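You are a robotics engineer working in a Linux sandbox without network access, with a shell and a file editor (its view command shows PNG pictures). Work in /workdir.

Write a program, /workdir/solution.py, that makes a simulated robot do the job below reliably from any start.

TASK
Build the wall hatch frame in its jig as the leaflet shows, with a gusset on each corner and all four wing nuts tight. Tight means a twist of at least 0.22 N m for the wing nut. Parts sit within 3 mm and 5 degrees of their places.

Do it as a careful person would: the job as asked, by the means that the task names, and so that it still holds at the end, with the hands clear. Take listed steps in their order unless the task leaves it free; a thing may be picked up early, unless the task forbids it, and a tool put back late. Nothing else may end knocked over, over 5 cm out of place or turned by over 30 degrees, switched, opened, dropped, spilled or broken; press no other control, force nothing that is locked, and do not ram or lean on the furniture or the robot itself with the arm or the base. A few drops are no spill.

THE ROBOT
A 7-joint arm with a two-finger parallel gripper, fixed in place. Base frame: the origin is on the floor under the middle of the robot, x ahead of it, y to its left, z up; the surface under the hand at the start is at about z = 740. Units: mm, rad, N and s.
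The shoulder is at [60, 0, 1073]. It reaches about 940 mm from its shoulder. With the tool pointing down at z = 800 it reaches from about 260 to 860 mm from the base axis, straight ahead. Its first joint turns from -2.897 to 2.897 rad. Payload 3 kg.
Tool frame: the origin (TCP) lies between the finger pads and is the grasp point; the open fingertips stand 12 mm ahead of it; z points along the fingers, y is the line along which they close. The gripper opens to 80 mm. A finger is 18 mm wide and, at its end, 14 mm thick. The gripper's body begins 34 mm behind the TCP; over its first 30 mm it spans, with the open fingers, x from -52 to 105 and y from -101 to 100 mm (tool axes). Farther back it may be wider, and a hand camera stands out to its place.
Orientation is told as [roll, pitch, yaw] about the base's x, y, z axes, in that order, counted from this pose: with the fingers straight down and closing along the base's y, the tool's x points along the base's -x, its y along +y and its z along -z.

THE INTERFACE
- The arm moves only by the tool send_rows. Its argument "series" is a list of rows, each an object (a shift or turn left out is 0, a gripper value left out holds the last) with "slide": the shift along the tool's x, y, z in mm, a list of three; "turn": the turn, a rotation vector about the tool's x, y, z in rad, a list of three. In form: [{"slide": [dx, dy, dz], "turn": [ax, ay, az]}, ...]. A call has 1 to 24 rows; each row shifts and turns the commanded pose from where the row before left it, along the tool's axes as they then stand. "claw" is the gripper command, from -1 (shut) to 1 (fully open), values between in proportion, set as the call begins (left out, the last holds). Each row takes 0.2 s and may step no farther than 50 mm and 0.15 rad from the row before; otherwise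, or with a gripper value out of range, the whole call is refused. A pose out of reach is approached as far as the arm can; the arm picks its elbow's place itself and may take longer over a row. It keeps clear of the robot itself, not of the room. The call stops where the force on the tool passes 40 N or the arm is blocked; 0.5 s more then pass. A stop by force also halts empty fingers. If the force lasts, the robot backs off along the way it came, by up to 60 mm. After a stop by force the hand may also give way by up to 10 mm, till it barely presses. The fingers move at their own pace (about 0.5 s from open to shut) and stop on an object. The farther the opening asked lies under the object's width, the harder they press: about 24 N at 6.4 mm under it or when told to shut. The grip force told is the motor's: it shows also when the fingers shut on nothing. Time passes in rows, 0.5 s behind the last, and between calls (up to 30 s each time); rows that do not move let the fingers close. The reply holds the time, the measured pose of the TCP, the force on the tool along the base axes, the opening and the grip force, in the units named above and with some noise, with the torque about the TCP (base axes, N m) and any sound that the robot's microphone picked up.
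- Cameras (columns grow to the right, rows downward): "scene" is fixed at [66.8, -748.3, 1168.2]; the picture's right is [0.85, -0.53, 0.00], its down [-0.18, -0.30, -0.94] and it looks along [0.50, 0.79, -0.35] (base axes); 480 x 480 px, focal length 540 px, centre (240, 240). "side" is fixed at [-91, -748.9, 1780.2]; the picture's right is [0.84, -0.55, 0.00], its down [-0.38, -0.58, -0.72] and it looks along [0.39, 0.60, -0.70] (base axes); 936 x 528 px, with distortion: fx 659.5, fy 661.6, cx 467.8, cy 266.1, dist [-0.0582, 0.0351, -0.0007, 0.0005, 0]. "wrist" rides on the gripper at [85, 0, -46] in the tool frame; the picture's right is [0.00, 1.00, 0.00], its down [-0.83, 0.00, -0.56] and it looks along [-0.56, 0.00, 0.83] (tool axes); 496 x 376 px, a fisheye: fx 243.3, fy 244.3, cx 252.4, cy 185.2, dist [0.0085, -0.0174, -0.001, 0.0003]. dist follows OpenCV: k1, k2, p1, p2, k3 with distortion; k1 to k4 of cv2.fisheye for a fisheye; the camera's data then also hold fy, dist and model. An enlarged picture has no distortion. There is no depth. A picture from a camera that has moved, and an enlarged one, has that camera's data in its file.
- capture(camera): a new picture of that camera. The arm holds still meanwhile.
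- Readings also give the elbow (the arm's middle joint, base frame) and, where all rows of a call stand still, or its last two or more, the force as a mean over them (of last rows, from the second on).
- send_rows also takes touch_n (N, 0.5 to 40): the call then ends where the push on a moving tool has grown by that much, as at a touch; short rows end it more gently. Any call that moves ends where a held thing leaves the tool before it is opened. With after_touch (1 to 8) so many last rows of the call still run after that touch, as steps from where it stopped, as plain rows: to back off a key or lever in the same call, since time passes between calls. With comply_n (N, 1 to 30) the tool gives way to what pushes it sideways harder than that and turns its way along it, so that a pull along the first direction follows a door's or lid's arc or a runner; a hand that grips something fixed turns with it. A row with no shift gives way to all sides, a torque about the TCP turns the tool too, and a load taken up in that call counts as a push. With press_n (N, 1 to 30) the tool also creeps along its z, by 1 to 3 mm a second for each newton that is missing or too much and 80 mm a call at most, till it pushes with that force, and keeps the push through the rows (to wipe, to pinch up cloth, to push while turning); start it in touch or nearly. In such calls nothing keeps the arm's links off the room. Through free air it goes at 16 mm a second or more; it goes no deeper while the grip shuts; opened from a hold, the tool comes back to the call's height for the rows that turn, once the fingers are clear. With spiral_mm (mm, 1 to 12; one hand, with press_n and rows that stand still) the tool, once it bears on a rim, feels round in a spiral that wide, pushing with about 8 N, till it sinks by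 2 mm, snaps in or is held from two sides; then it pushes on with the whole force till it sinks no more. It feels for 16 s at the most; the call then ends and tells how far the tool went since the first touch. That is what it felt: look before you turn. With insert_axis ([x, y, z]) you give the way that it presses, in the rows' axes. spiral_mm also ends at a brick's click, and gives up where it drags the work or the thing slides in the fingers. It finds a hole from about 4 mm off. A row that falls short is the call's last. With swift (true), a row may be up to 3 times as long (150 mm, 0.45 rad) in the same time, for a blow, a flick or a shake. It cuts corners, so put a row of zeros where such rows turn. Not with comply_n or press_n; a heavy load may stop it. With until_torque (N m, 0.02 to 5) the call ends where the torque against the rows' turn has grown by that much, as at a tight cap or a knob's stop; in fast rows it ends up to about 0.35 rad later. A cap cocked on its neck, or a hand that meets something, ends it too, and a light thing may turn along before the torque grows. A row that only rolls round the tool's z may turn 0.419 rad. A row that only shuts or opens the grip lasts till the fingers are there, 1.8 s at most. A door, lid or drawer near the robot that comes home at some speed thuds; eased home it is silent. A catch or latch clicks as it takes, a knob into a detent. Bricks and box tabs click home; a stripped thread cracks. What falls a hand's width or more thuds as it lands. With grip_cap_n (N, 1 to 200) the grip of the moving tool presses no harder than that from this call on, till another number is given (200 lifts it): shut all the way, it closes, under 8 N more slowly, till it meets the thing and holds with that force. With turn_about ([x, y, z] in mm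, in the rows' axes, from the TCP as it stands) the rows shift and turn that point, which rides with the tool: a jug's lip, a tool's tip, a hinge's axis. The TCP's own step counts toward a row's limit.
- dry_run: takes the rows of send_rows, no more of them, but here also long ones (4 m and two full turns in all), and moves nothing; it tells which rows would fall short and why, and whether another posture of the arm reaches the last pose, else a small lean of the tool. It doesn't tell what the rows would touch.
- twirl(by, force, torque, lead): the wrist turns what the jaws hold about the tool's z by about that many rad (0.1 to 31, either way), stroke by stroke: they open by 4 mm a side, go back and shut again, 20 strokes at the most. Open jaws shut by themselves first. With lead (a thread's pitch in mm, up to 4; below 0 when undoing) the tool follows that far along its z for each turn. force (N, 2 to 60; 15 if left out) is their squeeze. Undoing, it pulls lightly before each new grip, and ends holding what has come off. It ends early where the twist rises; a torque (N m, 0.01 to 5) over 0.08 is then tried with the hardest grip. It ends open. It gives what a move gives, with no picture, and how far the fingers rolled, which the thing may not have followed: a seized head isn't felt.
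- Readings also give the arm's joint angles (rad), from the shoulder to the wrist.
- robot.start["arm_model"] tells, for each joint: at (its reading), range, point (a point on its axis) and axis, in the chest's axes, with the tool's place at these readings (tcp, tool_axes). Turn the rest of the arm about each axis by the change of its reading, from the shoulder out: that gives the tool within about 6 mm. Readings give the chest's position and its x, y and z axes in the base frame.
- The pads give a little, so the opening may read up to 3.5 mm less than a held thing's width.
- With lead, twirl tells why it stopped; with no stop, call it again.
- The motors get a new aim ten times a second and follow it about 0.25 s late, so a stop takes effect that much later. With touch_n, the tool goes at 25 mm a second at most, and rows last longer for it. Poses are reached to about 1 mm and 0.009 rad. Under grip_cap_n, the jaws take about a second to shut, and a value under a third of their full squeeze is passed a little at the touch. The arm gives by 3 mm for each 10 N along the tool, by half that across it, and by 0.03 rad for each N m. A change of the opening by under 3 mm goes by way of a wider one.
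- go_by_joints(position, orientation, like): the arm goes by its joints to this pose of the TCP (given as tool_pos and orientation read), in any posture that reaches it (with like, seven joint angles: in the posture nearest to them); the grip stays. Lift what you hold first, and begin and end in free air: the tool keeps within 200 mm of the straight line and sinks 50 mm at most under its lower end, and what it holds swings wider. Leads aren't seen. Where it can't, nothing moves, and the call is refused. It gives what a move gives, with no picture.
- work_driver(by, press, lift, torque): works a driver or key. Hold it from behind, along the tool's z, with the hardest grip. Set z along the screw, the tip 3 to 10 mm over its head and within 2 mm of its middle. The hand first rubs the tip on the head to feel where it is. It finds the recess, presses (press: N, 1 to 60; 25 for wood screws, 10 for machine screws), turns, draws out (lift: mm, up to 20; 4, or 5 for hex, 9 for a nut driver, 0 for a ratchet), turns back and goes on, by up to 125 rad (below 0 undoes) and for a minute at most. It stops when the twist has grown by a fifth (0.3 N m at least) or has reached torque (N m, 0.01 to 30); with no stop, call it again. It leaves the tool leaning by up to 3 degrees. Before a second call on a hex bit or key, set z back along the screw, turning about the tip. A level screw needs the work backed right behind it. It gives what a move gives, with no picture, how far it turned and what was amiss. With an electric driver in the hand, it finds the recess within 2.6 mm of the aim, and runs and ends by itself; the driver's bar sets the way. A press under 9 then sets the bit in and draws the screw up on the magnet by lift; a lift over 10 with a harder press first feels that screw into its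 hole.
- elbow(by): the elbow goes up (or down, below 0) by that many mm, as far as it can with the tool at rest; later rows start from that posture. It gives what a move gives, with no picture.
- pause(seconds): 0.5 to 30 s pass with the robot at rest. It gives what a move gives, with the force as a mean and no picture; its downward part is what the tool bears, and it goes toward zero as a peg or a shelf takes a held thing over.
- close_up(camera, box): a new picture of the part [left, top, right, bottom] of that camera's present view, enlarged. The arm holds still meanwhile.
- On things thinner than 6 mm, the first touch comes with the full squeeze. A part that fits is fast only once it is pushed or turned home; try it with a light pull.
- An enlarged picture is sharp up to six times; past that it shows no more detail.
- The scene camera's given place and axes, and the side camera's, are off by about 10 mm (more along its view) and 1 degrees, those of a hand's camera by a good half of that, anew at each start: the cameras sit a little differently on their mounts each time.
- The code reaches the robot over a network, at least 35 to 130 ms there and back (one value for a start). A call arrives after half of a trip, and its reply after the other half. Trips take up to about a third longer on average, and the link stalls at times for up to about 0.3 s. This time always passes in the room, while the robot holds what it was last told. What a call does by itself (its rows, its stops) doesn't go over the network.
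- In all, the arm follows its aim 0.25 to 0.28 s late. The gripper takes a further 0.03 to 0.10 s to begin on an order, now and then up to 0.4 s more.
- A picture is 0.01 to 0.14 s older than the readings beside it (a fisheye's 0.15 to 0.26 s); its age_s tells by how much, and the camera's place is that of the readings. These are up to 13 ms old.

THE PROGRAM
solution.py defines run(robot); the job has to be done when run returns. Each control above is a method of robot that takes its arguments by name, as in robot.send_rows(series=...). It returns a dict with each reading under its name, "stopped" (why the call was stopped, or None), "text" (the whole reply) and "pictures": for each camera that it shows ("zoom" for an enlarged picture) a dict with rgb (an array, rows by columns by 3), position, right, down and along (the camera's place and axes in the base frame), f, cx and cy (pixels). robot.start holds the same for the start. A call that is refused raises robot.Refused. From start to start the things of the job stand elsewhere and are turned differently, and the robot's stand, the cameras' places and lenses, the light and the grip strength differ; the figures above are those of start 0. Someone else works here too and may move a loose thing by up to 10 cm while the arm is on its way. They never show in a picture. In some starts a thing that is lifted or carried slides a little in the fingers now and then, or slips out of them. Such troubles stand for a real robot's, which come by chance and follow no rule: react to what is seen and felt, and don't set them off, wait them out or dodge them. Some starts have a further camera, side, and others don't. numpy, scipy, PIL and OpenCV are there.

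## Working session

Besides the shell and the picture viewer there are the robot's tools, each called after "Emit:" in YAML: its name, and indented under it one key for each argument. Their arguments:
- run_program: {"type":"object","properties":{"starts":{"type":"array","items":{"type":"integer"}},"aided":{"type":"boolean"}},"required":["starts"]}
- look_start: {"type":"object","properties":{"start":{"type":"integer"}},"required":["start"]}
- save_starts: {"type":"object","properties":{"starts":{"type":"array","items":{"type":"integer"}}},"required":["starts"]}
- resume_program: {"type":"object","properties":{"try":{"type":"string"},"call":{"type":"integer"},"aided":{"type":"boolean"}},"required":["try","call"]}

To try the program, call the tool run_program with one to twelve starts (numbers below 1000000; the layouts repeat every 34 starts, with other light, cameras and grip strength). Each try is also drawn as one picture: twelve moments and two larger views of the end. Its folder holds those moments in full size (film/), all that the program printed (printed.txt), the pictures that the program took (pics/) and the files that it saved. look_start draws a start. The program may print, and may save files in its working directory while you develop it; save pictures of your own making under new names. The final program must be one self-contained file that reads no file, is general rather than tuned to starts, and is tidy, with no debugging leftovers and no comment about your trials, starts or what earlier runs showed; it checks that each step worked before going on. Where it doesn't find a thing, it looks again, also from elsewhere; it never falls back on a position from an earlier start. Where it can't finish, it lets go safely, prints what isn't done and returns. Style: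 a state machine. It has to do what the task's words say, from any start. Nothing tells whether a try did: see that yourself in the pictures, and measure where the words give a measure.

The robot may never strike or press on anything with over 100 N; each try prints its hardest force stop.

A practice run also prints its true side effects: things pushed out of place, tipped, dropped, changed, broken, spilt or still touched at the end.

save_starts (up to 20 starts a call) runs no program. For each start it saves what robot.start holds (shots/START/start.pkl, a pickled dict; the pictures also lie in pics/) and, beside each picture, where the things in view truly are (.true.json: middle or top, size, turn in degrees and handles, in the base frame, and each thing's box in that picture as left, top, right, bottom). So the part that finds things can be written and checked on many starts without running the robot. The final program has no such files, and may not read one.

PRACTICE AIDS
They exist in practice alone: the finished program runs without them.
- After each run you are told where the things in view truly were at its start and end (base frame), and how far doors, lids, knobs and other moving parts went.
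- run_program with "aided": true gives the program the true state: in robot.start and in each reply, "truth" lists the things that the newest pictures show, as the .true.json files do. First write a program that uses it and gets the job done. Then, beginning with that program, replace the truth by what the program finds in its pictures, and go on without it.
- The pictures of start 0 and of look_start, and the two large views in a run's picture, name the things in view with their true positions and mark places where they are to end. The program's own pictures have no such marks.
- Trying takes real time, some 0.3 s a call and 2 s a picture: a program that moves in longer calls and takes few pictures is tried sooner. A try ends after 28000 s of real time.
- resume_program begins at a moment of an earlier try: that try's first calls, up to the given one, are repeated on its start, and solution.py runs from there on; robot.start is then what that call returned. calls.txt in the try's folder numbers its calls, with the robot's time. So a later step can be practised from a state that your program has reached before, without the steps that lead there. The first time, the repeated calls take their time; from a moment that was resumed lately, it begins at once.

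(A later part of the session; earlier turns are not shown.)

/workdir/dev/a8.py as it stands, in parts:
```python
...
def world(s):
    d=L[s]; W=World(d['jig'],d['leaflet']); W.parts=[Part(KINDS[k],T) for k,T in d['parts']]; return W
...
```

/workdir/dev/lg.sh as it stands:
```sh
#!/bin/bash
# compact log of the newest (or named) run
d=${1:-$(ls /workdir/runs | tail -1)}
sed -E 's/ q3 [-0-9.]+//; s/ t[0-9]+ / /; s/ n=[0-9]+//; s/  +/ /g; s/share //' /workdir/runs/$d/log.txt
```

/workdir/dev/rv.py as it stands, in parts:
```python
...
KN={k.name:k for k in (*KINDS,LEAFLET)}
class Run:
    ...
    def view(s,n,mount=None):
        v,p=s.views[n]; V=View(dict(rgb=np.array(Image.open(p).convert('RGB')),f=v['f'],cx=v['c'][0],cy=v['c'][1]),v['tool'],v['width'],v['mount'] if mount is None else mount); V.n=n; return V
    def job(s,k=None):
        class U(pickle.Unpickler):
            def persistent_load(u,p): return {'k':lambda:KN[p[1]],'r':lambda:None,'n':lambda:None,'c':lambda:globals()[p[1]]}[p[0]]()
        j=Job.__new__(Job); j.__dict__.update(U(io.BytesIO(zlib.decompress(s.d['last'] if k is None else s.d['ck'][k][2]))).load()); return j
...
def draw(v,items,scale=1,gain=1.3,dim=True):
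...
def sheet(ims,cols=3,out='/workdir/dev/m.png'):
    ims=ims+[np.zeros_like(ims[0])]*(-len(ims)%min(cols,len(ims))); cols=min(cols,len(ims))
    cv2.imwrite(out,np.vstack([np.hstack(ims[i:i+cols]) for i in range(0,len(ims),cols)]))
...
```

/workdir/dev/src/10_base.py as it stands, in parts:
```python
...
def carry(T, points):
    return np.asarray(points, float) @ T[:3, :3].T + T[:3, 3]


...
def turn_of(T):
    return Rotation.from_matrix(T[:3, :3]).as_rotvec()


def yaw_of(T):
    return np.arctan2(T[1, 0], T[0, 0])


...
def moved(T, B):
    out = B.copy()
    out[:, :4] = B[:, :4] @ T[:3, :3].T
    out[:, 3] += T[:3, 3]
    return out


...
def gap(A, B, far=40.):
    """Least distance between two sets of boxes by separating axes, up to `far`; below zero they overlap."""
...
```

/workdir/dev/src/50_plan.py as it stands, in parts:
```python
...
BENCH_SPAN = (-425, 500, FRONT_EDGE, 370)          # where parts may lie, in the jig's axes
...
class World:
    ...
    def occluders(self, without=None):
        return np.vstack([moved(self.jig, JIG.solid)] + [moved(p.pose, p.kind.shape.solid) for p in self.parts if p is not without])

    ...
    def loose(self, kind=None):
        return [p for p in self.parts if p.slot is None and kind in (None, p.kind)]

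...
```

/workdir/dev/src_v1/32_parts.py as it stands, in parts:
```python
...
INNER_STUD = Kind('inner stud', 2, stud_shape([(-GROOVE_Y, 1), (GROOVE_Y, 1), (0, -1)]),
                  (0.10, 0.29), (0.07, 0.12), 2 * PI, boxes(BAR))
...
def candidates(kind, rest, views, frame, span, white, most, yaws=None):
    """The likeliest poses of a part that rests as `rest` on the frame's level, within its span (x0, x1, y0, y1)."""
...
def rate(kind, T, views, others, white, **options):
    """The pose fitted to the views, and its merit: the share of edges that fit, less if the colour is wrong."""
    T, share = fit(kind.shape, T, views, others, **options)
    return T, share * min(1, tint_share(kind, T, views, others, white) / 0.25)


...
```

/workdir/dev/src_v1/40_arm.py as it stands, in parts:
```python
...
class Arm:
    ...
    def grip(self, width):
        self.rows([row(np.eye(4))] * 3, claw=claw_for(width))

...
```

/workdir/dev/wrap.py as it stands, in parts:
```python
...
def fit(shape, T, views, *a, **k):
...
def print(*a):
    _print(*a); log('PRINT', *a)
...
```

View /workdir/dev/m2.png

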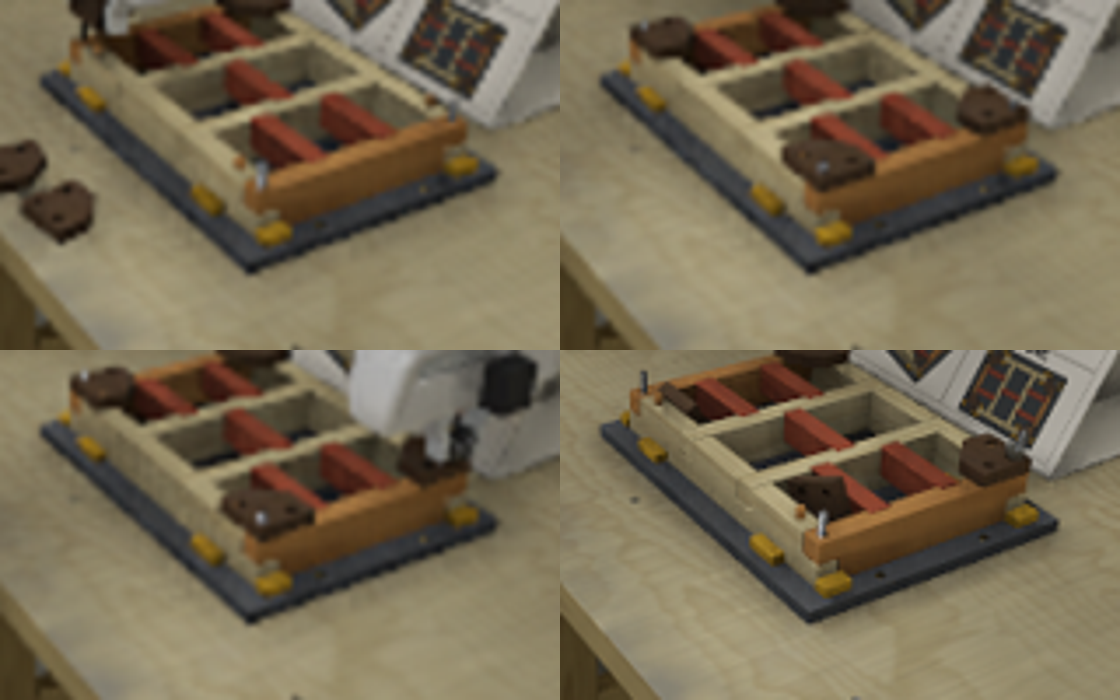

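```bash
cd /workdir; ./dev/lg.sh 022_start5 | sed -n '/^3: /,$p' | cut -c1-175 | head -64; cd dev; python3 sm.py 022_start5 all
```

```text
3: approach @28 rail [-252.3 17.0 -12.0] -> [-.0 90.5 .0] fit grip [.0 .0 30.0] w19 [.00 .00 .00 .00 .00] open 35 cost 2.0
 29 claw=-0.125 [-252.0 20.6 90.2] o[.002 .002 1.495] F[-.0 .7 .0] M[.03 -.01 .01] w34.2 
 fit rail view 30 0.84 moved [.53 .04 -.00] [-.000 -.000 -.000] at [-252.33 17.48 -12.00] 1.493
4: grasp @30 
 31 touch_n=4 [-252.9 17.2 61.3] o[-.005 -.005 1.487] F[.3 -.1 -.3] M[-.03 -.03 -.02] w34.2 
 32 [-251.8 17.9 61.2] o[.007 -.003 1.495] F[.4 .1 -.1] M[-.04 .01 .03] w34.2 
 33 touch_n=4 [-251.9 17.1 16.9] o[.002 .002 1.496] F[.0 .1 -.2] M[.03 -.01 -.01] w34.2 
 34 [-252.5 16.3 18.7] o[.002 .002 1.496] F[-.1 -.2 -.1] M[.01 .01 -.01] w34.2 
 35 claw=-1 [-252.5 16.4 18.6] o[.002 .002 1.487] F[-.1 -.0 .2] M[.08 -.09 -.01] w18.9 
 hand 0.58 moved [-2.01 -.01 1.60] [.000 -.027 .000] view 36
5: bring @36 
 37 [3.2 92.1 52.9] o[-.002 .029 -3.137] F[.3 -.2 -1.0] M[-.01 -.01 -.02] w18.9 
6: aim @37 
 hand 0.69 moved [.12 -.01 .00] [-.000 .002 .000] view 38
7: enter @38 
 39 [1.5 90.5 44.7] o[-.002 .029 -3.137] F[.1 -.1 -1.0] M[-.03 .00 -.01] w18.9 
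 40 [2.4 89.9 44.6] o[-.002 .030 3.136] F[-.0 -.1 -.9] M[-.02 -.01 .01] w18.9 
 41 [3.1 90.5 45.2] o[-.002 .030 3.138] F[-.3 .1 -.8] M[.00 .03 .00] w18.9 
 42 touch_n=1.876 [3.2 90.5 39.8] o[-.002 .030 3.138] F[-.8 -.7 -1.8] M[-.01 .00 .01] w18.9 row 5: TOUCH 
 43 press_n=1.876 [2.0 91.1 35.1] o[.005 .031 -3.140] F[-3.0 .3 1.2] M[-.20 -.14 -.13] w18.9 
8: press @43 
 44 touch_n=8 comply_n=1.5 [1.8 91.2 34.8] o[.004 .031 3.141] F[-5.2 -.8 8.2] M[.03 -.01 .00] w18.6 row 5: TOUCH 
 45 press_n=4.0 [1.8 90.6 34.7] o[-.002 .032 -3.138] F[-2.1 2.6 2.3] M[-.15 -.10 .05] w18.6 
 46 press_n=8.0 [1.7 91.2 34.6] o[.000 .030 3.141] F[-3.6 2.1 7.5] M[-.16 -.15 .15] w18.6 
 47 [3.8 90.7 41.4] o[.002 .021 3.141] F[-.0 -.0 -.9] M[.00 -.05 -.01] w18.6 
9: aim @47 
 hand 0.72 moved [.02 -.01 .00] [-.000 .003 .000] view 48
10: enter @48 
 49 [2.5 90.7 46.3] o[.004 .021 3.141] F[.2 -.1 -.6] M[-.01 .02 -.02] w18.6 
 50 [3.2 89.9 44.9] o[-.003 .028 3.141] F[.2 .1 -1.0] M[.02 .00 -.02] w18.6 
 51 [2.6 90.5 45.6] o[-.003 .028 3.141] F[-.3 -.0 -.8] M[.00 .06 -.03] w18.6 
 52 touch_n=1.878 [2.9 90.5 37.0] o[-.003 .028 3.141] F[.3 .4 -.7] M[-.01 -.03 -.01] w18.6 
11: press @52 
 53 touch_n=8 comply_n=1.5 [1.6 90.0 34.4] o[-.005 .028 3.141] F[-.7 1.1 2.6] M[-.01 -.06 .03] w18.6 
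 54 press_n=4.0 [1.8 90.4 34.4] o[.004 .028 3.141] F[-3.4 1.6 4.0] M[-.15 -.13 .00] w18.6 
 55 press_n=8.0 [1.6 90.7 34.4] o[.004 .026 -3.140] F[-5.3 2.2 7.8] M[-.14 -.11 -.05] w18.6 
 56 [4.2 89.5 42.3] o[.006 .023 3.141] F[.2 -.1 -1.1] M[.00 .03 -.01] w18.6 
12: aim @56 
 hand 0.73 moved [-.04 -.01 .00] [-.000 .003 .000] view 57
13: enter @57 
 58 [3.9 90.0 45.9] o[-.002 .016 3.141] F[.0 -.0 -1.1] M[.01 -.01 .01] w18.6 
 59 [3.8 90.0 44.6] o[.000 .016 3.141] F[-.3 .1 -.8] M[-.02 .01 .03] w18.6 
 60 [2.3 90.1 45.2] o[.000 .016 3.141] F[.2 .5 -.9] M[-.03 .03 -.02] w18.6 
 61 [1.8 89.7 45.0] o[-.001 .028 -3.141] F[-.2 .3 -.9] M[.00 .00 -.01] w18.6 
 62 [2.8 89.6 45.6] o[-.002 .021 -3.140] F[-.1 -.1 -.8] M[-.01 .01 -.01] w18.6 
 63 touch_n=1.878 [3.0 89.9 39.3] o[-.002 .023 3.139] F[.6 -.3 -1.4] M[.04 -.05 -.06] w18.6 row 6: TOUCH 
 64 press_n=1.878 [1.9 89.8 35.8] o[-.005 .019 3.141] F[2.1 2.5 1.2] M[.00 -.13 -.05] w18.6 
14: press @64 
 65 touch_n=8 comply_n=1.5 [1.4 89.9 34.4] o[-.002 .023 3.141] F[.1 .9 1.2] M[.01 .00 -.01] w18.6 row 4: TOUCH 
 66 press_n=4.0 [1.5 89.9 34.4] o[-.002 .024 3.141] F[-2.7 1.4 3.6] M[-.03 .03 -.01] w18.6 
 67 press_n=8.0 [1.5 90.2 34.4] o[-.002 .023 3.141] F[-3.3 4.1 7.1] M[-.12 -.15 -.07] w18.6 
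 68 [3.8 89.3 42.3] o[.004 .018 3.141] F[-.3 .1 -0.9] M[.02 -.02 -.01] w18.6 
15: aim @68 
 hand 0.72 moved [-.08 -.01 -.00] [-.000 .002 .000] view 69
16: enter @69 
 70 [2.7 91.6 44.7] o[-.003 .022 3.141] F[.1 .2 -1.1] M[-.01 -.01 .01] w18.6 
 71 touch_n=1.878 [2.5 91.7 40.6] o[-.002 .022 -3.140] F[-.6 .2 .6] M[.00 .02 .01] w18.6 row 4: TOUCH 
 72 press_n=1.878 [2.8 91.2 35.9] o[.002 .021 3.141] F[-3.0 -.5 1.2] M[-.15 -.07 .08] w18.8 
17: press @72 
 73 touch_n=8 comply_n=1.5 [2.7 91.0 35.0] o[.000 .026 3.141] F[-3.1 1.2 4.1] M[-.14 -.15 -.03] w18.8 
 74 press_n=4.0 [2.6 90.9 35.0] o[-.002 .025 3.141] F[-3.0 1.5 3.9] M[-.26 -.22 -.01] w18.9 
 75 press_n=8.0 [2.6 90.9 35.0] o[.000 .021 3.141] F[-5.6 -.6 7.9] M[-.30 -.18 -.04] w18.9 
 76 [3.2 89.6 41.5] o[.001 .009 3.141] F[-.4 .1 -1.1] M[.05 .05 -.01] w18.9 
18: aim @76 
022_start5
 3@28 rail (-252,17)>(-0,90) c2.0 g[hand v36 0.58 -2.0,-0.0,1.6 r-0.03]bae~p~~aep~~ae~p~~ae~p~~aep~~aep~~ !press: the rail does not go home  recover24  give_up25  !Not done: 2 x rail.  !Not done: 2 x end stud.  !Not done: 2 x inner stud.  !Not done: 5 x block.  !Not done: 4 x gusset.  !Not done: 4 x wing nut. 
```

```bash
cd /workdir; ./dev/lg.sh 022_start6 | tail -52 | cut -c1-175 | grep -v "claw=1 "; cd dev; python3 sm.py 022_start6 all
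```

```text
52: grasp @163 
 164 touch_n=4 [246.2 -49.6 39.5] o[-.002 -.000 1.576] F[.1 -.1 .1] M[.02 .00 .01] w27.7 
 165 [247.9 -47.9 41.9] o[-.002 -.000 1.576] F[-.4 .2 -.1] M[.03 .00 .00] w27.7 
 166 touch_n=4 [249.4 -47.9 18.6] o[-.002 -.000 1.576] F[.0 -.3 -.1] M[.01 .03 -.03] w27.7 
 167 [247.4 -47.6 17.4] o[.010 .002 1.576] F[-.0 .4 -.0] M[.02 .02 -.01] w27.7 
 168 claw=-1 [247.4 -47.6 17.3] o[.010 -.000 1.574] F[-.1 -.0 .1] M[.01 .00 -.03] w18.7 
 hand 0.90 moved [-.17 .01 .00] [.000 -.003 .000] view 169
53: bring @169 
 170 [219.2 -41.2 96.3] o[.005 -.000 1.881] F[-.2 .4 -.6] M[-.06 .00 -.01] w0.0 row 9: the held thing left the tool 
PRINT bring: the part has slipped out of the fingers
54: recover @170 
55: search @170 
 stock inner stud missing 1->1
 cpu 3
56: search @186 
 stock inner stud missing 1->1
 cpu 3
57: search @202 
 stock inner stud missing 1->1
PRINT A inner stud is nowhere to be found.
 cpu 3
58: give_up @218 
59: finish @218 
PRINT Not done: 1 x inner stud.
PRINT Not done: 5 x block.
PRINT Not done: 4 x gusset.
PRINT Not done: 4 x wing nut.
022_start6
 3@28 block (51,-131)>(300,-170) c3.8 w19 gbS
 8@43 rail (-257,-25)>(-0,90) c2.0 gbae~pr
 16@64 rail (-208,5)>(0,-90) c1.0 gbae~pr
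 24@81 end s (-310,105)>(-130,0) c1.0 gbae~e~pr
 33@107 end s (-381,-18)>(130,0) c5.5 gbae~e~pr
 42@137 inner (192,-10)>(44,0) c2.9 gbaee~pr
 51@161 inner (248,-31)>(-44,0) c3.0 gb !bring: the part has slipped out of the finge  recover54  search55  search56  search57  !A inner stud is nowhere to be found.  give_up58  !Not done: 1 x inner stud.  !Not done: 5 x block.  !Not done: 4 x gusset.  !Not done: 4 x wing nut. 
```

```bash
cd /workdir/dev; export OMP_NUM_THREADS=1 OPENBLAS_NUM_THREADS=1; cat > /tmp/c.py <<'E'
from rv import *
R=Run('022_start5')
ims=[]
for n in (30,36,38):
    v=R.view(n); f=[(KN[k].shape,T) for m,k,T in R.d['fits'] if m==n and k in KN]
    ims.append(draw(v,f,1))
ims+= [draw(R.view(n),[],1) for n in (30,36,38)]
print(ims[0].shape)
sheet(ims,3)
E
PYTHONPATH=. python3 /tmp/c.py
```

```text
Traceback (most recent call last):
  File "/tmp/c.py", line 1, in <module>
    from rv import *
  File "/workdir/dev/rv.py", line 3, in <module>
    exec(''.join(open(f).read() for f in sorted(glob.glob('/workdir/dev/src/*.py'))))
    ~~~~^^^^^^^^^^^^^^^^^^^^^^^^^^^^^^^^^^^^^^^^^^^^^^^^^^^^^^^^^^^^^^^^^^^^^^^^^^^^^
  File "<string>", line 6, in <module>
ModuleNotFoundError: No module named 'cv2'
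```

View /workdir/dev/m.png

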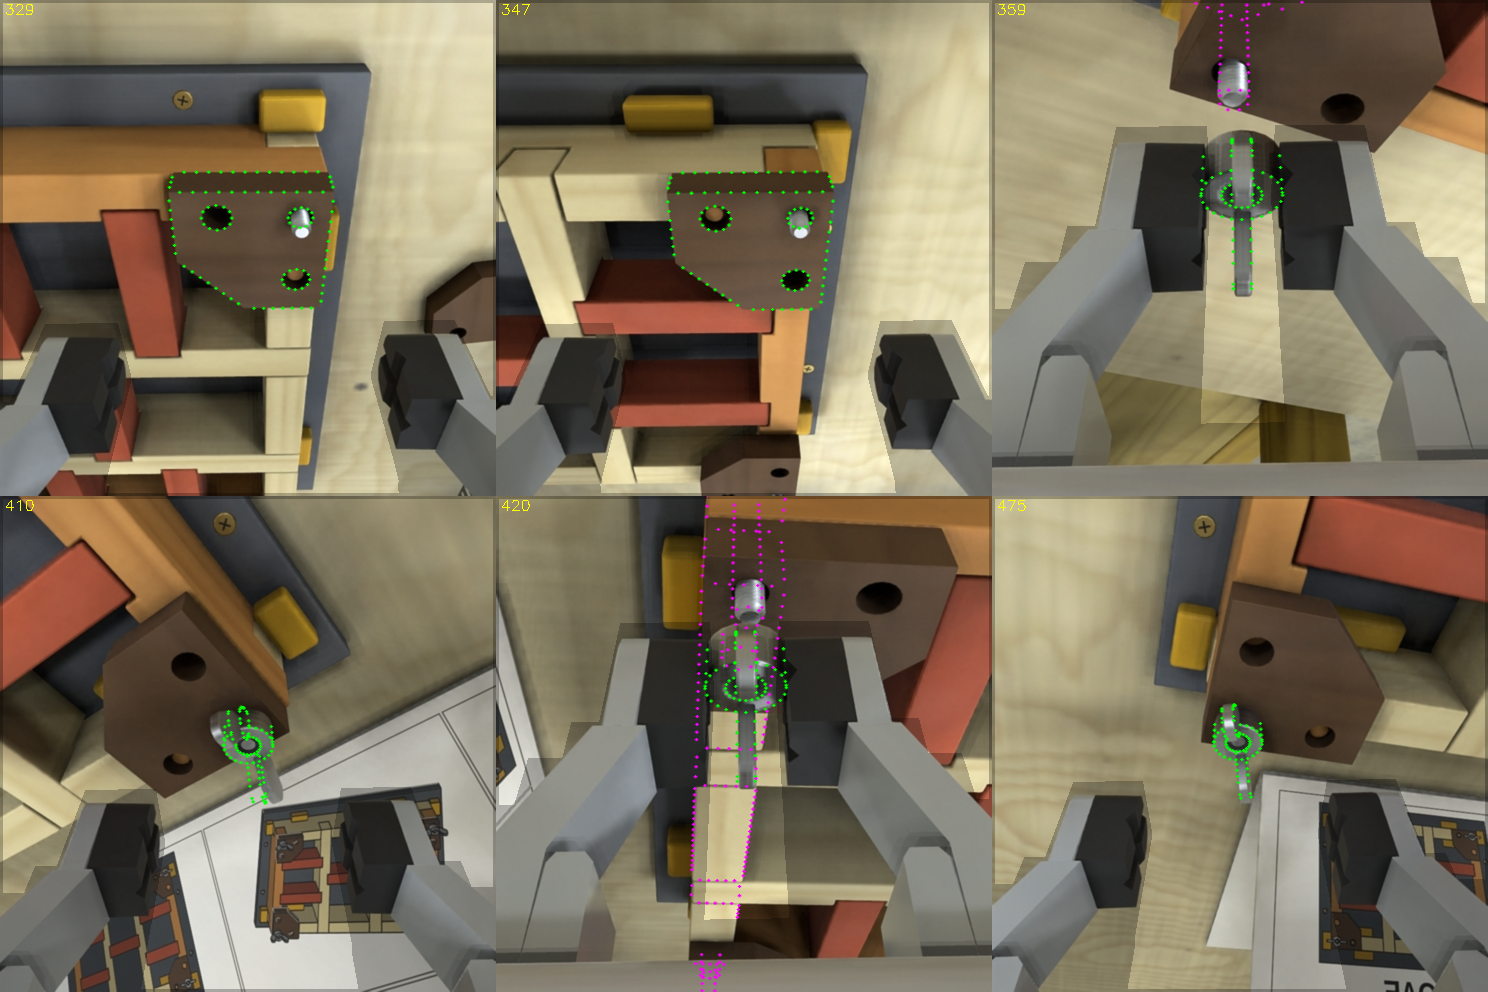

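```bash
cd /workdir/dev; export OMP_NUM_THREADS=1 OPENBLAS_NUM_THREADS=1; cp /tmp/c.py c1.py; python3 c1.py
```

```text
(496, 496, 3)
```

View /workdir/dev/m.png

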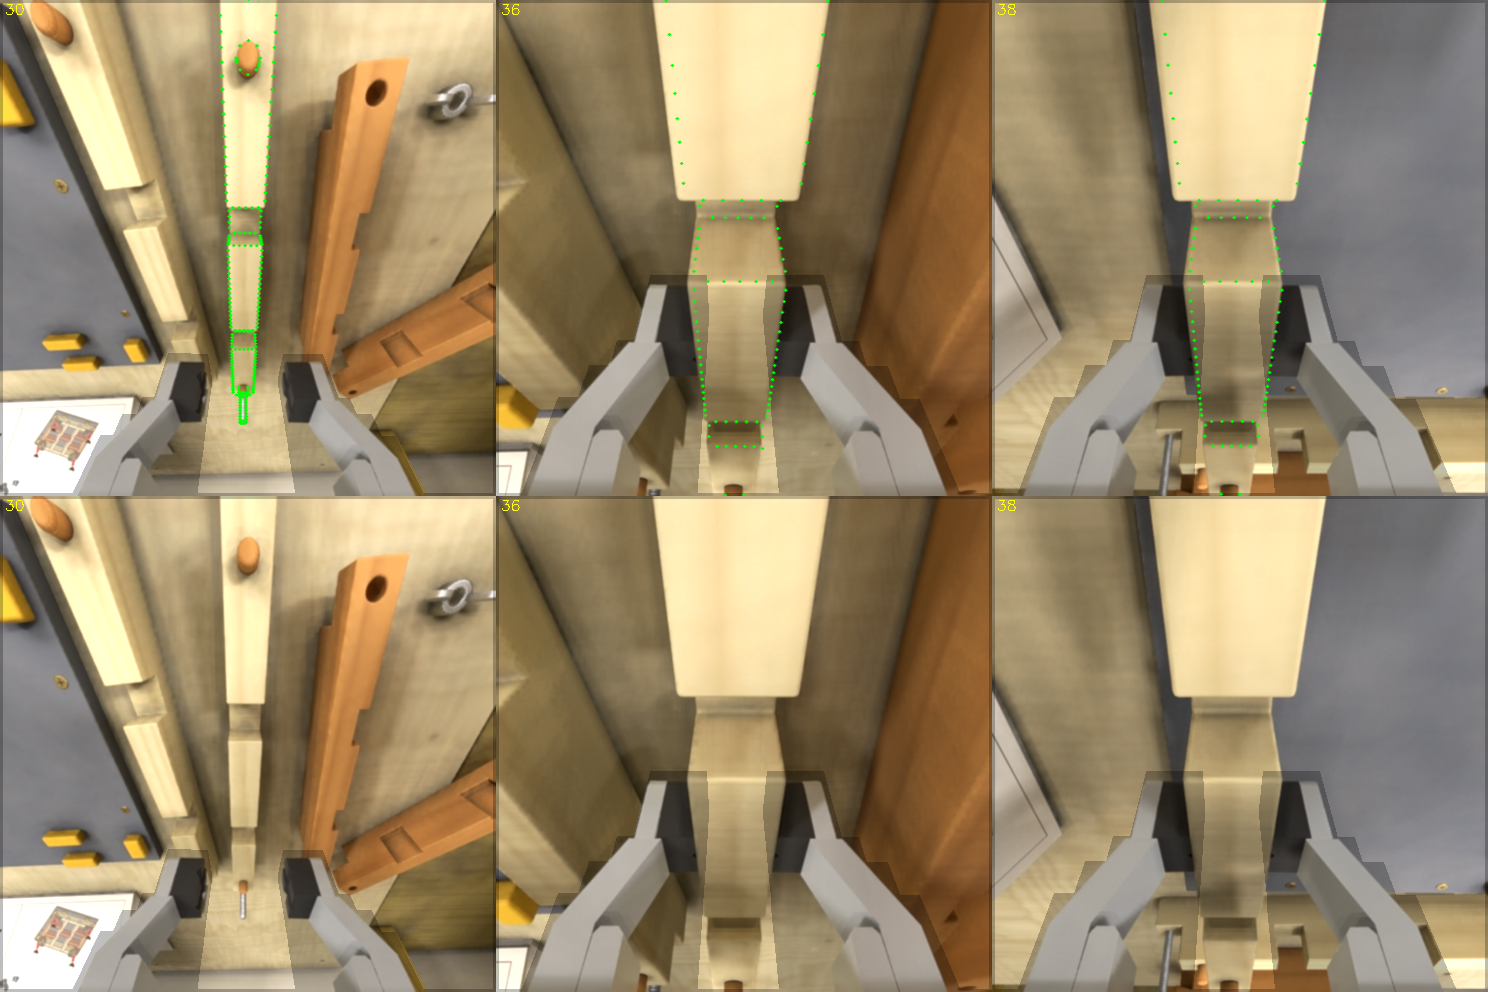

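```bash
cd /workdir/dev; export OMP_NUM_THREADS=1 OPENBLAS_NUM_THREADS=1; cat > c2.py <<'E'
from rv import *
for s in range(8):
    R=Run(f'022_start{s}'); out=[]
    for k,(n,name,_) in enumerate(R.d['ck']):
        if name=='bring' and n in R.views:
            j=R.job(k); v=R.view(n); part=j.plan.part
            if j.plan.grip.manner[2:].any(): continue
            held0=inv(j.plan.grip.hold)
            T,sh=fit(part.kind.shape,v.tool@held0,[v],j.world.occluders(part),np.array([3,1,.1,.001,.01,.001]),v.tool,(2,1.5,1,.8))
            c=part.kind.inside.mean(0)
            d=carry(inv(v.tool)@T,c)-carry(held0,c)
            T2,sh2=fit(part.kind.shape,T,[v],j.world.occluders(part),np.array([3,1,3,.02,.03,.02]),v.tool,(1.5,1,.8))
            d2=carry(inv(v.tool)@T2,c)-carry(held0,c)
            out.append((part.kind.name[:4],sh,*d,sh2,*d2,*turn_of(inv(v.tool)@T2@inv(held0))))
    print(s)
    for nm in ('rail','end ','inne','bloc','guss','wing'):
        A=np.array([o[1:] for o in out if o[0]==nm])
        if len(A): print('  ',nm,len(A),np.round(np.median(A,0)[:8],2),np.round(np.median(A,0)[8:],3))
E
python3 c2.py
```

```text
0
   rail 3 [ 0.87 -0.78 -0.26 -0.    0.9  -0.68 -0.24 -0.06] [ 0.    -0.003 -0.001]
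   end  1 [ 0.93  0.29 -0.26  0.    0.94  0.12 -0.24  0.34] [ 0.    -0.004 -0.001]
   inne 2 [ 0.87 -0.08 -0.17  0.    0.94 -0.62 -0.21  0.14] [-0.    -0.009  0.001]
   bloc 4 [ 0.85 -0.57 -0.15 -0.    0.93 -0.92 -0.22  0.08] [-0.001 -0.009  0.002]
   guss 1 [ 0.95  0.32 -0.24 -0.    0.97  0.03 -0.28  0.14] [-0.002 -0.007  0.004]
   wing 4 [ 0.83  0.91 -0.22  0.    0.84  0.79 -0.23  0.13] [ 0. -0.  0.]
1
   rail 2 [ 0.82  0.24  0.18  0.01  0.86 -0.24  0.22  0.4 ] [-0.001 -0.005  0.002]
   end  2 [ 0.93 -0.97  0.16 -0.01  0.96 -0.99  0.18 -0.02] [ 0.    -0.005 -0.   ]
   inne 2 [ 0.92 -0.36  0.24  0.    0.95 -0.64  0.18  0.12] [-0.    -0.001  0.002]
   bloc 4 [ 0.84 -0.5   0.1   0.    0.93 -1.08  0.16  0.88] [-0.    -0.009  0.002]
   guss 3 [ 0.93 -0.6   0.23 -0.    0.97 -0.51  0.23 -0.  ] [-0.001 -0.001 -0.   ]
   wing 4 [0.78 0.4  0.   0.   0.78 0.38 0.01 0.04] [ 0.    -0.     0.001]
2
   rail 2 [ 0.83 -0.39  0.12 -0.    0.93 -0.47  0.18  0.26] [-0.001  0.    -0.001]
   end  1 [ 0.91 -0.41  0.08 -0.    0.96 -0.34  0.1  -0.51] [-0.    -0.006 -0.   ]
   inne 2 [0.9  0.84 0.18 0.01 0.96 0.47 0.17 0.37] [ 0.001 -0.008  0.   ]
   bloc 4 [ 0.9  -0.55  0.12  0.    0.95 -1.09  0.12  0.53] [-0.    -0.007  0.001]
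   guss 4 [ 0.93 -0.78  0.16 -0.02  0.97 -0.32  0.11 -0.41] [ 0.002 -0.006  0.001]
   wing 2 [0.88 0.78 0.12 0.   0.88 0.75 0.13 0.05] [ 0.    -0.002 -0.001]
3
   rail 2 [ 0.86  0.46 -0.04  0.    0.91  0.07 -0.08  0.35] [-0.001 -0.007  0.001]
   end  2 [ 0.84  0.89 -0.16  0.    0.93  0.11 -0.08  0.08] [ 0.    -0.011 -0.   ]
   inne 2 [ 0.86  0.39 -0.06  0.    0.91  0.3  -0.09  0.09] [-0.    -0.004 -0.001]
   bloc 5 [ 0.88 -0.48 -0.12  0.    0.95 -0.62 -0.07  0.46] [ 0.001 -0.003  0.   ]
   guss 2 [ 0.9  -0.97  0.05 -0.01  0.96 -0.45 -0.03 -0.39] [-0.    -0.001 -0.001]
   wing 4 [ 0.87  0.59 -0.05  0.    0.86  0.46 -0.06  0.13] [ 0.    -0.     0.002]
4
   rail 2 [ 0.82 -0.06 -0.13  0.    0.84 -0.4  -0.15  0.2 ] [ 0.    -0.005 -0.   ]
   end  2 [ 0.9  -0.5  -0.14  0.    0.91 -0.76 -0.14  0.19] [-0.  0.  0.]
   inne 1 [ 0.9   0.44 -0.09  0.    0.91  0.36 -0.11  0.  ] [ 0.001 -0.004  0.001]
   bloc 4 [ 0.79 -0.51 -0.15  0.    0.94 -1.06 -0.14  0.62] [-0.001 -0.009  0.   ]
   guss 3 [ 0.89 -0.2  -0.2  -0.    0.9   0.13 -0.26 -0.17] [-0.002 -0.004 -0.   ]
   wing 4 [ 0.82  0.03 -0.05 -0.    0.82  0.06 -0.06  0.02] [ 0.001 -0.002  0.001]
5
   rail 1 [ 0.75  0.31 -0.59  0.01  0.87 -0.54 -0.67  0.74] [-0.001 -0.005 -0.002]
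6
   rail 2 [ 0.8  -0.2  -0.01 -0.    0.86 -0.18  0.02 -0.37] [-0.    -0.006 -0.001]
   end  1 [ 0.91 -0.04  0.07 -0.    0.95  0.01  0.03 -0.18] [-0.001 -0.005  0.002]
   inne 2 [ 0.84 -0.45 -0.02 -0.01  0.92 -0.48  0.04 -0.62] [-0.    -0.003 -0.001]
7
   rail 2 [ 0.85 -0.36  0.24 -0.01  0.86 -0.18  0.26 -0.17] [ 0.    -0.001 -0.   ]
   end  2 [ 0.9   0.16  0.2   0.    0.95 -0.07  0.27  0.15] [ 0.    -0.001  0.   ]
   inne 2 [ 0.92 -0.14  0.35 -0.    0.95 -0.14  0.23 -0.03] [-0.     0.001  0.003]
   bloc 3 [ 0.95 -0.28  0.21  0.    0.98 -0.73  0.26  0.36] [-0.    -0.006  0.   ]
   guss 2 [ 0.94 -0.42  0.13 -0.02  0.98 -0.24  0.19 -0.18] [-0.004 -0.008  0.002]
   wing 3 [0.87 0.27 0.23 0.   0.88 0.07 0.25 0.12] [ 0.    -0.001  0.002]
```

```bash
cd /workdir/dev; export OMP_NUM_THREADS=1 OPENBLAS_NUM_THREADS=1; cat > c3.py <<'E'
from rv import *
R=Run('022_start6'); j=R.job(55); w=j.world
ns=[n for n in R.views if 170<n<=186]; V=[R.view(n) for n in ns]; print(ns)
for p in w.loose(): print(p.kind.name,(inv(j.jig)@p.pose)[:3,3],round(yaw_of(inv(j.jig)@p.pose),2), round(rate(p.kind,p.pose,V,w.occluders(p),j.white)[1],2))
f=[rate(INNER_STUD,T,V,w.occluders(),j.white) for T in candidates(INNER_STUD,np.eye(4),V,w.bench,BENCH_SPAN,j.white,7)]
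for T,m in f: print((inv(j.jig)@T)[:3,3],round(yaw_of(inv(j.jig)@T),2),round(m,2),gap(moved(T,INNER_STUD.shape.solid),w.occluders()))
sheet([draw(v,[(INNER_STUD.shape,f[0][0])]) for v in V[-3:]],3)
E
python3 c3.py
```

```text
[172, 174, 176, 178, 180, 182, 184, 186]
block [ 300.242 -170.292  -12.   ] -0.01 0.87
block [371.248 -35.815 -12.   ] 0.73 0.81
block [292.227 -54.669 -12.   ] 1.59 0.56
block [328.628  45.593 -12.   ] 0.01 0.57
block [309.8  181.99 -12.  ] 2.78 0.7
gusset [ 157.487 -200.675  -12.   ] -2.65 0.8
gusset [ -52.343 -155.275  -12.   ] -0.06 0.68
gusset [  22.879 -194.467  -12.   ] 0.12 0.72
gusset [-128.549 -159.173  -12.   ] -2.04 0.64
wing nut [-358.787 -201.738  -12.   ] 1.65 0.71
wing nut [-301.382 -176.384  -12.   ] 2.62 0.73
wing nut [ 218.525 -189.974  -12.   ] 1.25 0.58
wing nut [312.031 104.883 -12.   ] 2.86 0.53
[ 15.858 -92.908 -12.   ] -0.01 0.27 -12.000129493341081
[-13.488 -92.668 -12.   ] 3.13 0.27 -12.000127659872792
[ 42.31  -94.352 -12.   ] -3.14 0.37 -11.99997684618298
[-42.965 -92.495 -12.   ] -0.0 0.28 -12.000138861745667
[ 43.639   3.734 -12.   ] -1.56 0.38 -12.000102453776766
[ 43.848  22.487 -12.   ] -1.57 0.42 -12.000082405005845
[ 43.533  34.237 -12.   ] 1.58 0.29 -11.999999126532352
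```

View /workdir/dev/m.png

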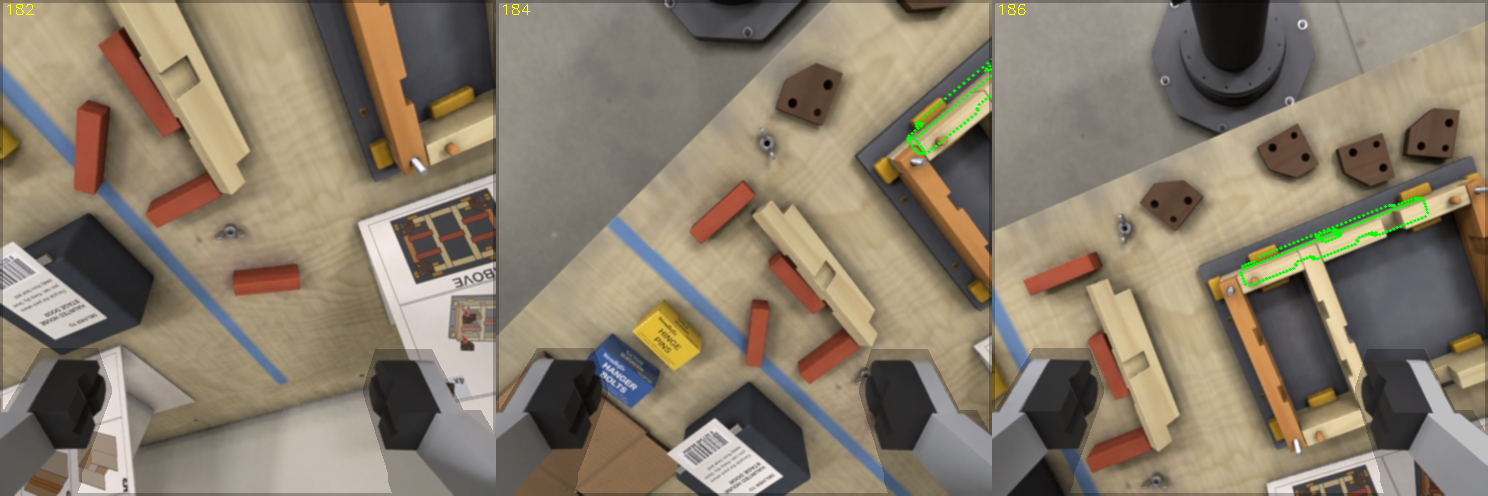

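```bash
cd /workdir; grep -l "left the tool" runs/*/log.txt runs/*/printed.txt runs/*/calls.txt 2>/dev/null; grep -h -B3 "left the tool" runs/*/log.txt | cut -c1-170; grep -H "PRINT" runs/022*/log.txt | grep -v "Not done" | cut -c1-120; ls runs | tr '\n' ' '; cd dev; python3 sm.py 022 | cut -c1-200
```

```text
runs/016_start0/log.txt
runs/022_start0/log.txt
runs/022_start6/log.txt
  175  claw=-1.0 n=3 t269 [195.3 20.0 17.4] o[.007 .007 1.354] F[-.1 -.0 .2] M[.00 .00 -.02] w18.9 q3 -0.11  
   fit inner stud view 176 share 0.92 moved [-.30 .01 -.01] [-.000 -.002 .000] at [191.38 3.37 -12.01] 1.354
54: bring @176 
  177  n=24 t272 [163.2 12.2 96.5] o[-.000 .004 2.071] F[.3 -.2 .4] M[-.04 .03 .00] w0.0 q3 -0.02 row 12: the held thing left the tool 
--
  58  claw=-1 n=3 t109 [-262.4 27.8 18.6] o[-.004 .000 1.546] F[-.1 .3 -.1] M[.03 -.09 -.01] w18.6 q3 0.01  
   hand 0.75 moved [.09 -.03 -.00] [-.000 -.002 -.000] view 59
13: bring @59 
  60  n=22 t111 [-204.9 4.2 98.1] o[.002 -.007 1.891] F[2.1 -1.5 1.3] M[.09 .13 .00] w0.0 q3 0.08 row 9: the held thing left the tool 
--
  168  claw=-1 n=3 t292 [247.4 -47.6 17.3] o[.010 -.000 1.574] F[-.1 -.0 .1] M[.01 .00 -.03] w18.7 q3 -0.07  
   hand 0.90 moved [-.17 .01 .00] [.000 -.003 .000] view 169
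53: bring @169 
  170  n=24 t295 [219.2 -41.2 96.3] o[.005 -.000 1.881] F[-.2 .4 -.6] M[-.06 .00 -.01] w0.0 q3 -0.04 row 9: the held thing left the tool 
runs/022_start0/log.txt:PRINT bring: the part has slipped out of the fingers
runs/022_start1/log.txt:PRINT grasp: the fingers did not get the wing nut as meant
runs/022_start2/log.txt:PRINT A wing nut does not get tight.
runs/022_start4/log.txt:PRINT grasp: the fingers did not get the block as meant
runs/022_start4/log.txt:PRINT grasp: the fingers did not get the block as meant
runs/022_start4/log.txt:PRINT grasp: the fingers did not get the gusset as meant
runs/022_start5/log.txt:PRINT press: the rail does not go home
runs/022_start6/log.txt:PRINT bring: the part has slipped out of the fingers
runs/022_start6/log.txt:PRINT A inner stud is nowhere to be found.
002_start1 003_start0 004_start0 005_start0 006_start0 007_start1 008_start0 009_start0 009_start1 009_start2 009_start3 009_start4 009_start5 010_start10 010_start11 010_start12 010_start13 010_start14 010_start15 010_start16 010_start6 010_start7 010_start8 010_start9 011_start0 011_start1 011_start2 012_start0 013_start0 014_start0 014_start1 014_start2 014_start3 015_start3 016_start0 016_start1 016_start2 016_start3 017_start2 018_start2 019_start1 020_start1 021_start1 022_start0 022_start1 022_start2 022_start3 022_start4 022_start5 022_start6 022_start7 022_start0
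 11@50 rail (-263,28)>(0,-90) c2.0 gb !bring: the part has slipped out of the finge  recover14  search15 
 34@120 end s (-417,100)>(130,0) c6.8 gbaee~p~r
 69@222 block (319,72)>(-87,34) c1.7 g[hand v230 0.85 0.1,-0.0,-2.2 r-0.05]bae~p~~r
 135@391 wing  (373,-191)>(-130,90) c3.1 gbant[wing v447 0.62 -0.5,-0.4,-0.5 r0.08]
 142@447 wing  (-167,-221)>(130,90) c4.0 gbant[wing v500 0.59 -0.7,-0.6,-1.4 r0.07]
 154@514 wing  (210,-80)>(-130,-90) c2.5 gbanant
 163@579 wing  (-404,-67)>(-330,-80) c3.5 w33 gbS[wing v593 0.64 0.2,-2.4,0.0]
 168@593 wing  (-330,-82)>(130,-90) c2.5 gbant[wing v646 0.64 -0.5,-0.6,-0.8 r0.06]t[wing v654 0.62 -0.3,-0.1,0.0 r0.07]t[wing v664 0.60 -0.2,0.2,0.2 r-0.02]t[wing v672 0.60 -0.0,0.2,0.4]t
022_start1
 3@28 wing  (124,-131)>(210,-80) c4.0 w33 gbS[hand v37 0.60 1.2,0.0,0.0]
 84@229 block (140,-201)>(-87,-34) c3.8 g[hand v238 0.82 -1.2,0.0,1.0]bae~pr
 92@249 block (369,60)>(87,-34) c6.2 g[hand v257 0.97 -1.3,0.0,-0.1 r-0.02]baepr
 100@267 gusse (-226,-211)>(-115,75) c2.0 g[hand v275 0.94 -1.2,0.0,-0.0]bae~pr
 135@342 wing  (210,-79)>(-130,90) c2.5 gbant[wing v401 0.63 -0.3,0.0,-0.3 r0.11]
 142@401 wing  (372,-162)>(130,90) c2.5 [wing v403 0.64 0.2,0.8,-0.0 r-0.04]g[hand v409 0.47 1.5,0.0,0.0] !grasp: the fingers did not get the wing nut   recover144  search145 
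 147@426 wing  (372,-161)>(130,90) c2.5 gbant[wing v481 0.56 -0.6,-0.4,-1.2 r0.04]
 154@481 wing  (-350,-162)>(-130,-90) c4.6 gbant[wing v533 0.55 -0.4,-0.2,-1.1]
 161@533 wing  (-388,-131)>(-330,-140) c3.5 w33 gbS[hand v542 0.76 1.4,0.0,0.0][wing v547 0.68 0.0,2.1,0.0]
 166@547 wing  (-330,-138)>(130,-90) c2.5 gbant[wing v603 0.56 -0.4,0.5,-1.4 r0.03]tt[wing v621 0.57 -0.2,0.1,0.2]t[wing v629 0.56 0.1,0.6,0.3 r0.02]t[wing v637 0.63 -0.3,0.0,-0.1 r0.12]
022_start2
 87@236 block (305,199)>(300,100) c6.6 w19 gbS[hand v245 0.52 1.5,0.0,5.9 r-0.04]
 134@347 wing  (302,-95)>(-130,90) c2.5 gbant[wing v410 0.58 -0.3,-0.2,-0.2 r-0.03]
 141@410 wing  (-327,-126)>(130,90) c2.5 gbant !A wing nut does not get tight.  give_up147  !Not done: 2 x wing nut. 
022_start3
 92@248 block (372,79)>(330,100) c6.5 w77 gbS[hand v258 0.93 4.3,0.0,-2.0 r0.39][bloc v263 0.84 -1.3,-10.3,-0.0]
 140@361 wing  (327,12)>(-130,90) c2.5 gbant[wing v416 0.56 -0.5,-0.7,-1.1 r0.03]
 154@498 wing  (329,-199)>(-130,-90) c2.7 gbant[wing v547 0.56 -0.5,0.1,-1.5]
 166@561 wing  (-331,-110)>(130,-90) c2.5 gbantt[wing v626 0.60 -0.1,-0.1,0.4 r0.08]t[wing v634 0.55 -0.1,-0.4,0.3 r0.04]t[wing v642 0.56 -0.2,-0.7,0.6]t
022_start4
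 11@47 rail (-188,4)>(-0,-90) c1.0 gbae~p~r
 63@179 block (264,-26)>(-87,34) c1.0 g[hand v187 0.84 -1.2,-0.0,1.1]bae~pr
 79@214 block (356,-19)>(-87,-34) c6.2 g[hand v222 0.66 0.5,0.0,1.2 r-0.16]ba[hand v225 0.75 2.2,0.0,-2.1 r0.05]e~~~~a[hand v234 0.85 -3.7,-0.0,-2.0 r0.13]e~pr
 89@246 block (392,93)>(330,40) c8.6 w19 g !grasp: the fingers did not get the block as   recover91  search92 
 94@271 block (401,98)>(330,40) c7.3 w19 g !grasp: the fingers did not get the block as   recover96  search97 
 99@295 block (396,102)>(330,40) c6.7 w19 gbS[hand v304 0.89 -14.6,-0.0,5.6 r-0.32][bloc v309 0.84 3.9,-2.2,-0.0]
 130@369 gusse (-151,-207)>(115,75) c2.2 gba[hand v379 0.83 0.2,-0.0,0.7 r-0.05]eepr
 139@387 gusse (31,-158)>(115,-75) c5.5 g[hand v395 0.28 -0.6,0.0,0.0] !grasp: the fingers did not get the gusset as  recover141  search142 
 153@432 wing  (-339,-178)>(-130,90) c2.5 gbant[wing v498 0.60 -0.4,-0.1,-1.9 r0.06]
 160@498 wing  (322,-207)>(130,90) c2.5 [wing v500 0.84 -2.1,-1.0,-0.0]gbant[wing v563 0.53 -0.5,-0.7,-1.1]
 167@563 wing  (-346,-126)>(-130,-90) c2.5 gbant[wing v622 0.60 -0.6,-0.1,-1.0 r0.03]
 174@622 wing  (231,-206)>(130,-90) c2.5 gbant[wing v672 0.57 -0.7,-0.1,-1.6 r0.04]t[wing v682 0.59 -0.1,-0.3,-0.2 r0.06]t[wing v691 0.64 -0.3,-0.3,-0.5 r0.07]t[wing v699 0.59 -0.2,0.4,-0.1 r0.04]t[wi
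022_start5
 3@28 rail (-252,17)>(-0,90) c2.0 g[hand v36 0.58 -2.0,-0.0,1.6 r-0.03]bae~p~~aep~~ae~p~~ae~p~~aep~~aep~~ !press: the rail does not go home  recover24  give_up25  !Not done: 2 x rail.  !Not done: 2 x 
022_start6
 51@161 inner (248,-31)>(-44,0) c3.0 gb !bring: the part has slipped out of the finge  recover54  search55  search56  search57  !A inner stud is nowhere to be found.  give_up58  !Not done: 1 x inner s
022_start7
 37@114 inner (260,-16)>(-44,-0) c1.9 gbaee~~pr
 122@315 gusse (72,-174)>(-115,-75) c6.4 g[hand v323 0.69 7.2,0.0,-4.7 r0.07]bae~e~pr
 131@341 wing  (-266,-153)>(-130,90) c2.5 gbant[wing v399 0.54 -0.5,-0.5,-0.7 r-0.02]
 138@399 wing  (156,-162)>(130,90) c6.3 g[hand v408 0.51 0.3,0.0,0.0]ba[hand v410 0.49 -0.2,-0.0,-0.0]nt[wing v461 0.56 -0.3,-0.1,-1.1 r0.09]
 150@476 wing  (-210,-169)>(-130,-90) c2.8 gbant[wing v528 0.61 -0.0,0.1,-0.4 r0.08]
 157@528 wing  (468,-34)>(330,-20) c13.6 w3 gbS[hand v537 0.00 -0.0,-0.0,0.0][wing v542 0.88 5.0,-0.7,0.0]
 162@542 wing  (334,-17)>(130,-90) c2.5 gbant[wing v599 0.61 -0.5,-0.2,-1.0 r0.07]t[wing v607 0.47 -0.1,-0.4,0.2]t[wing v615 0.58 -0.1,-0.1,-0.1 r0.10]t[wing v623 0.58 0.1,-0.1,0.0 r0.06]t
```

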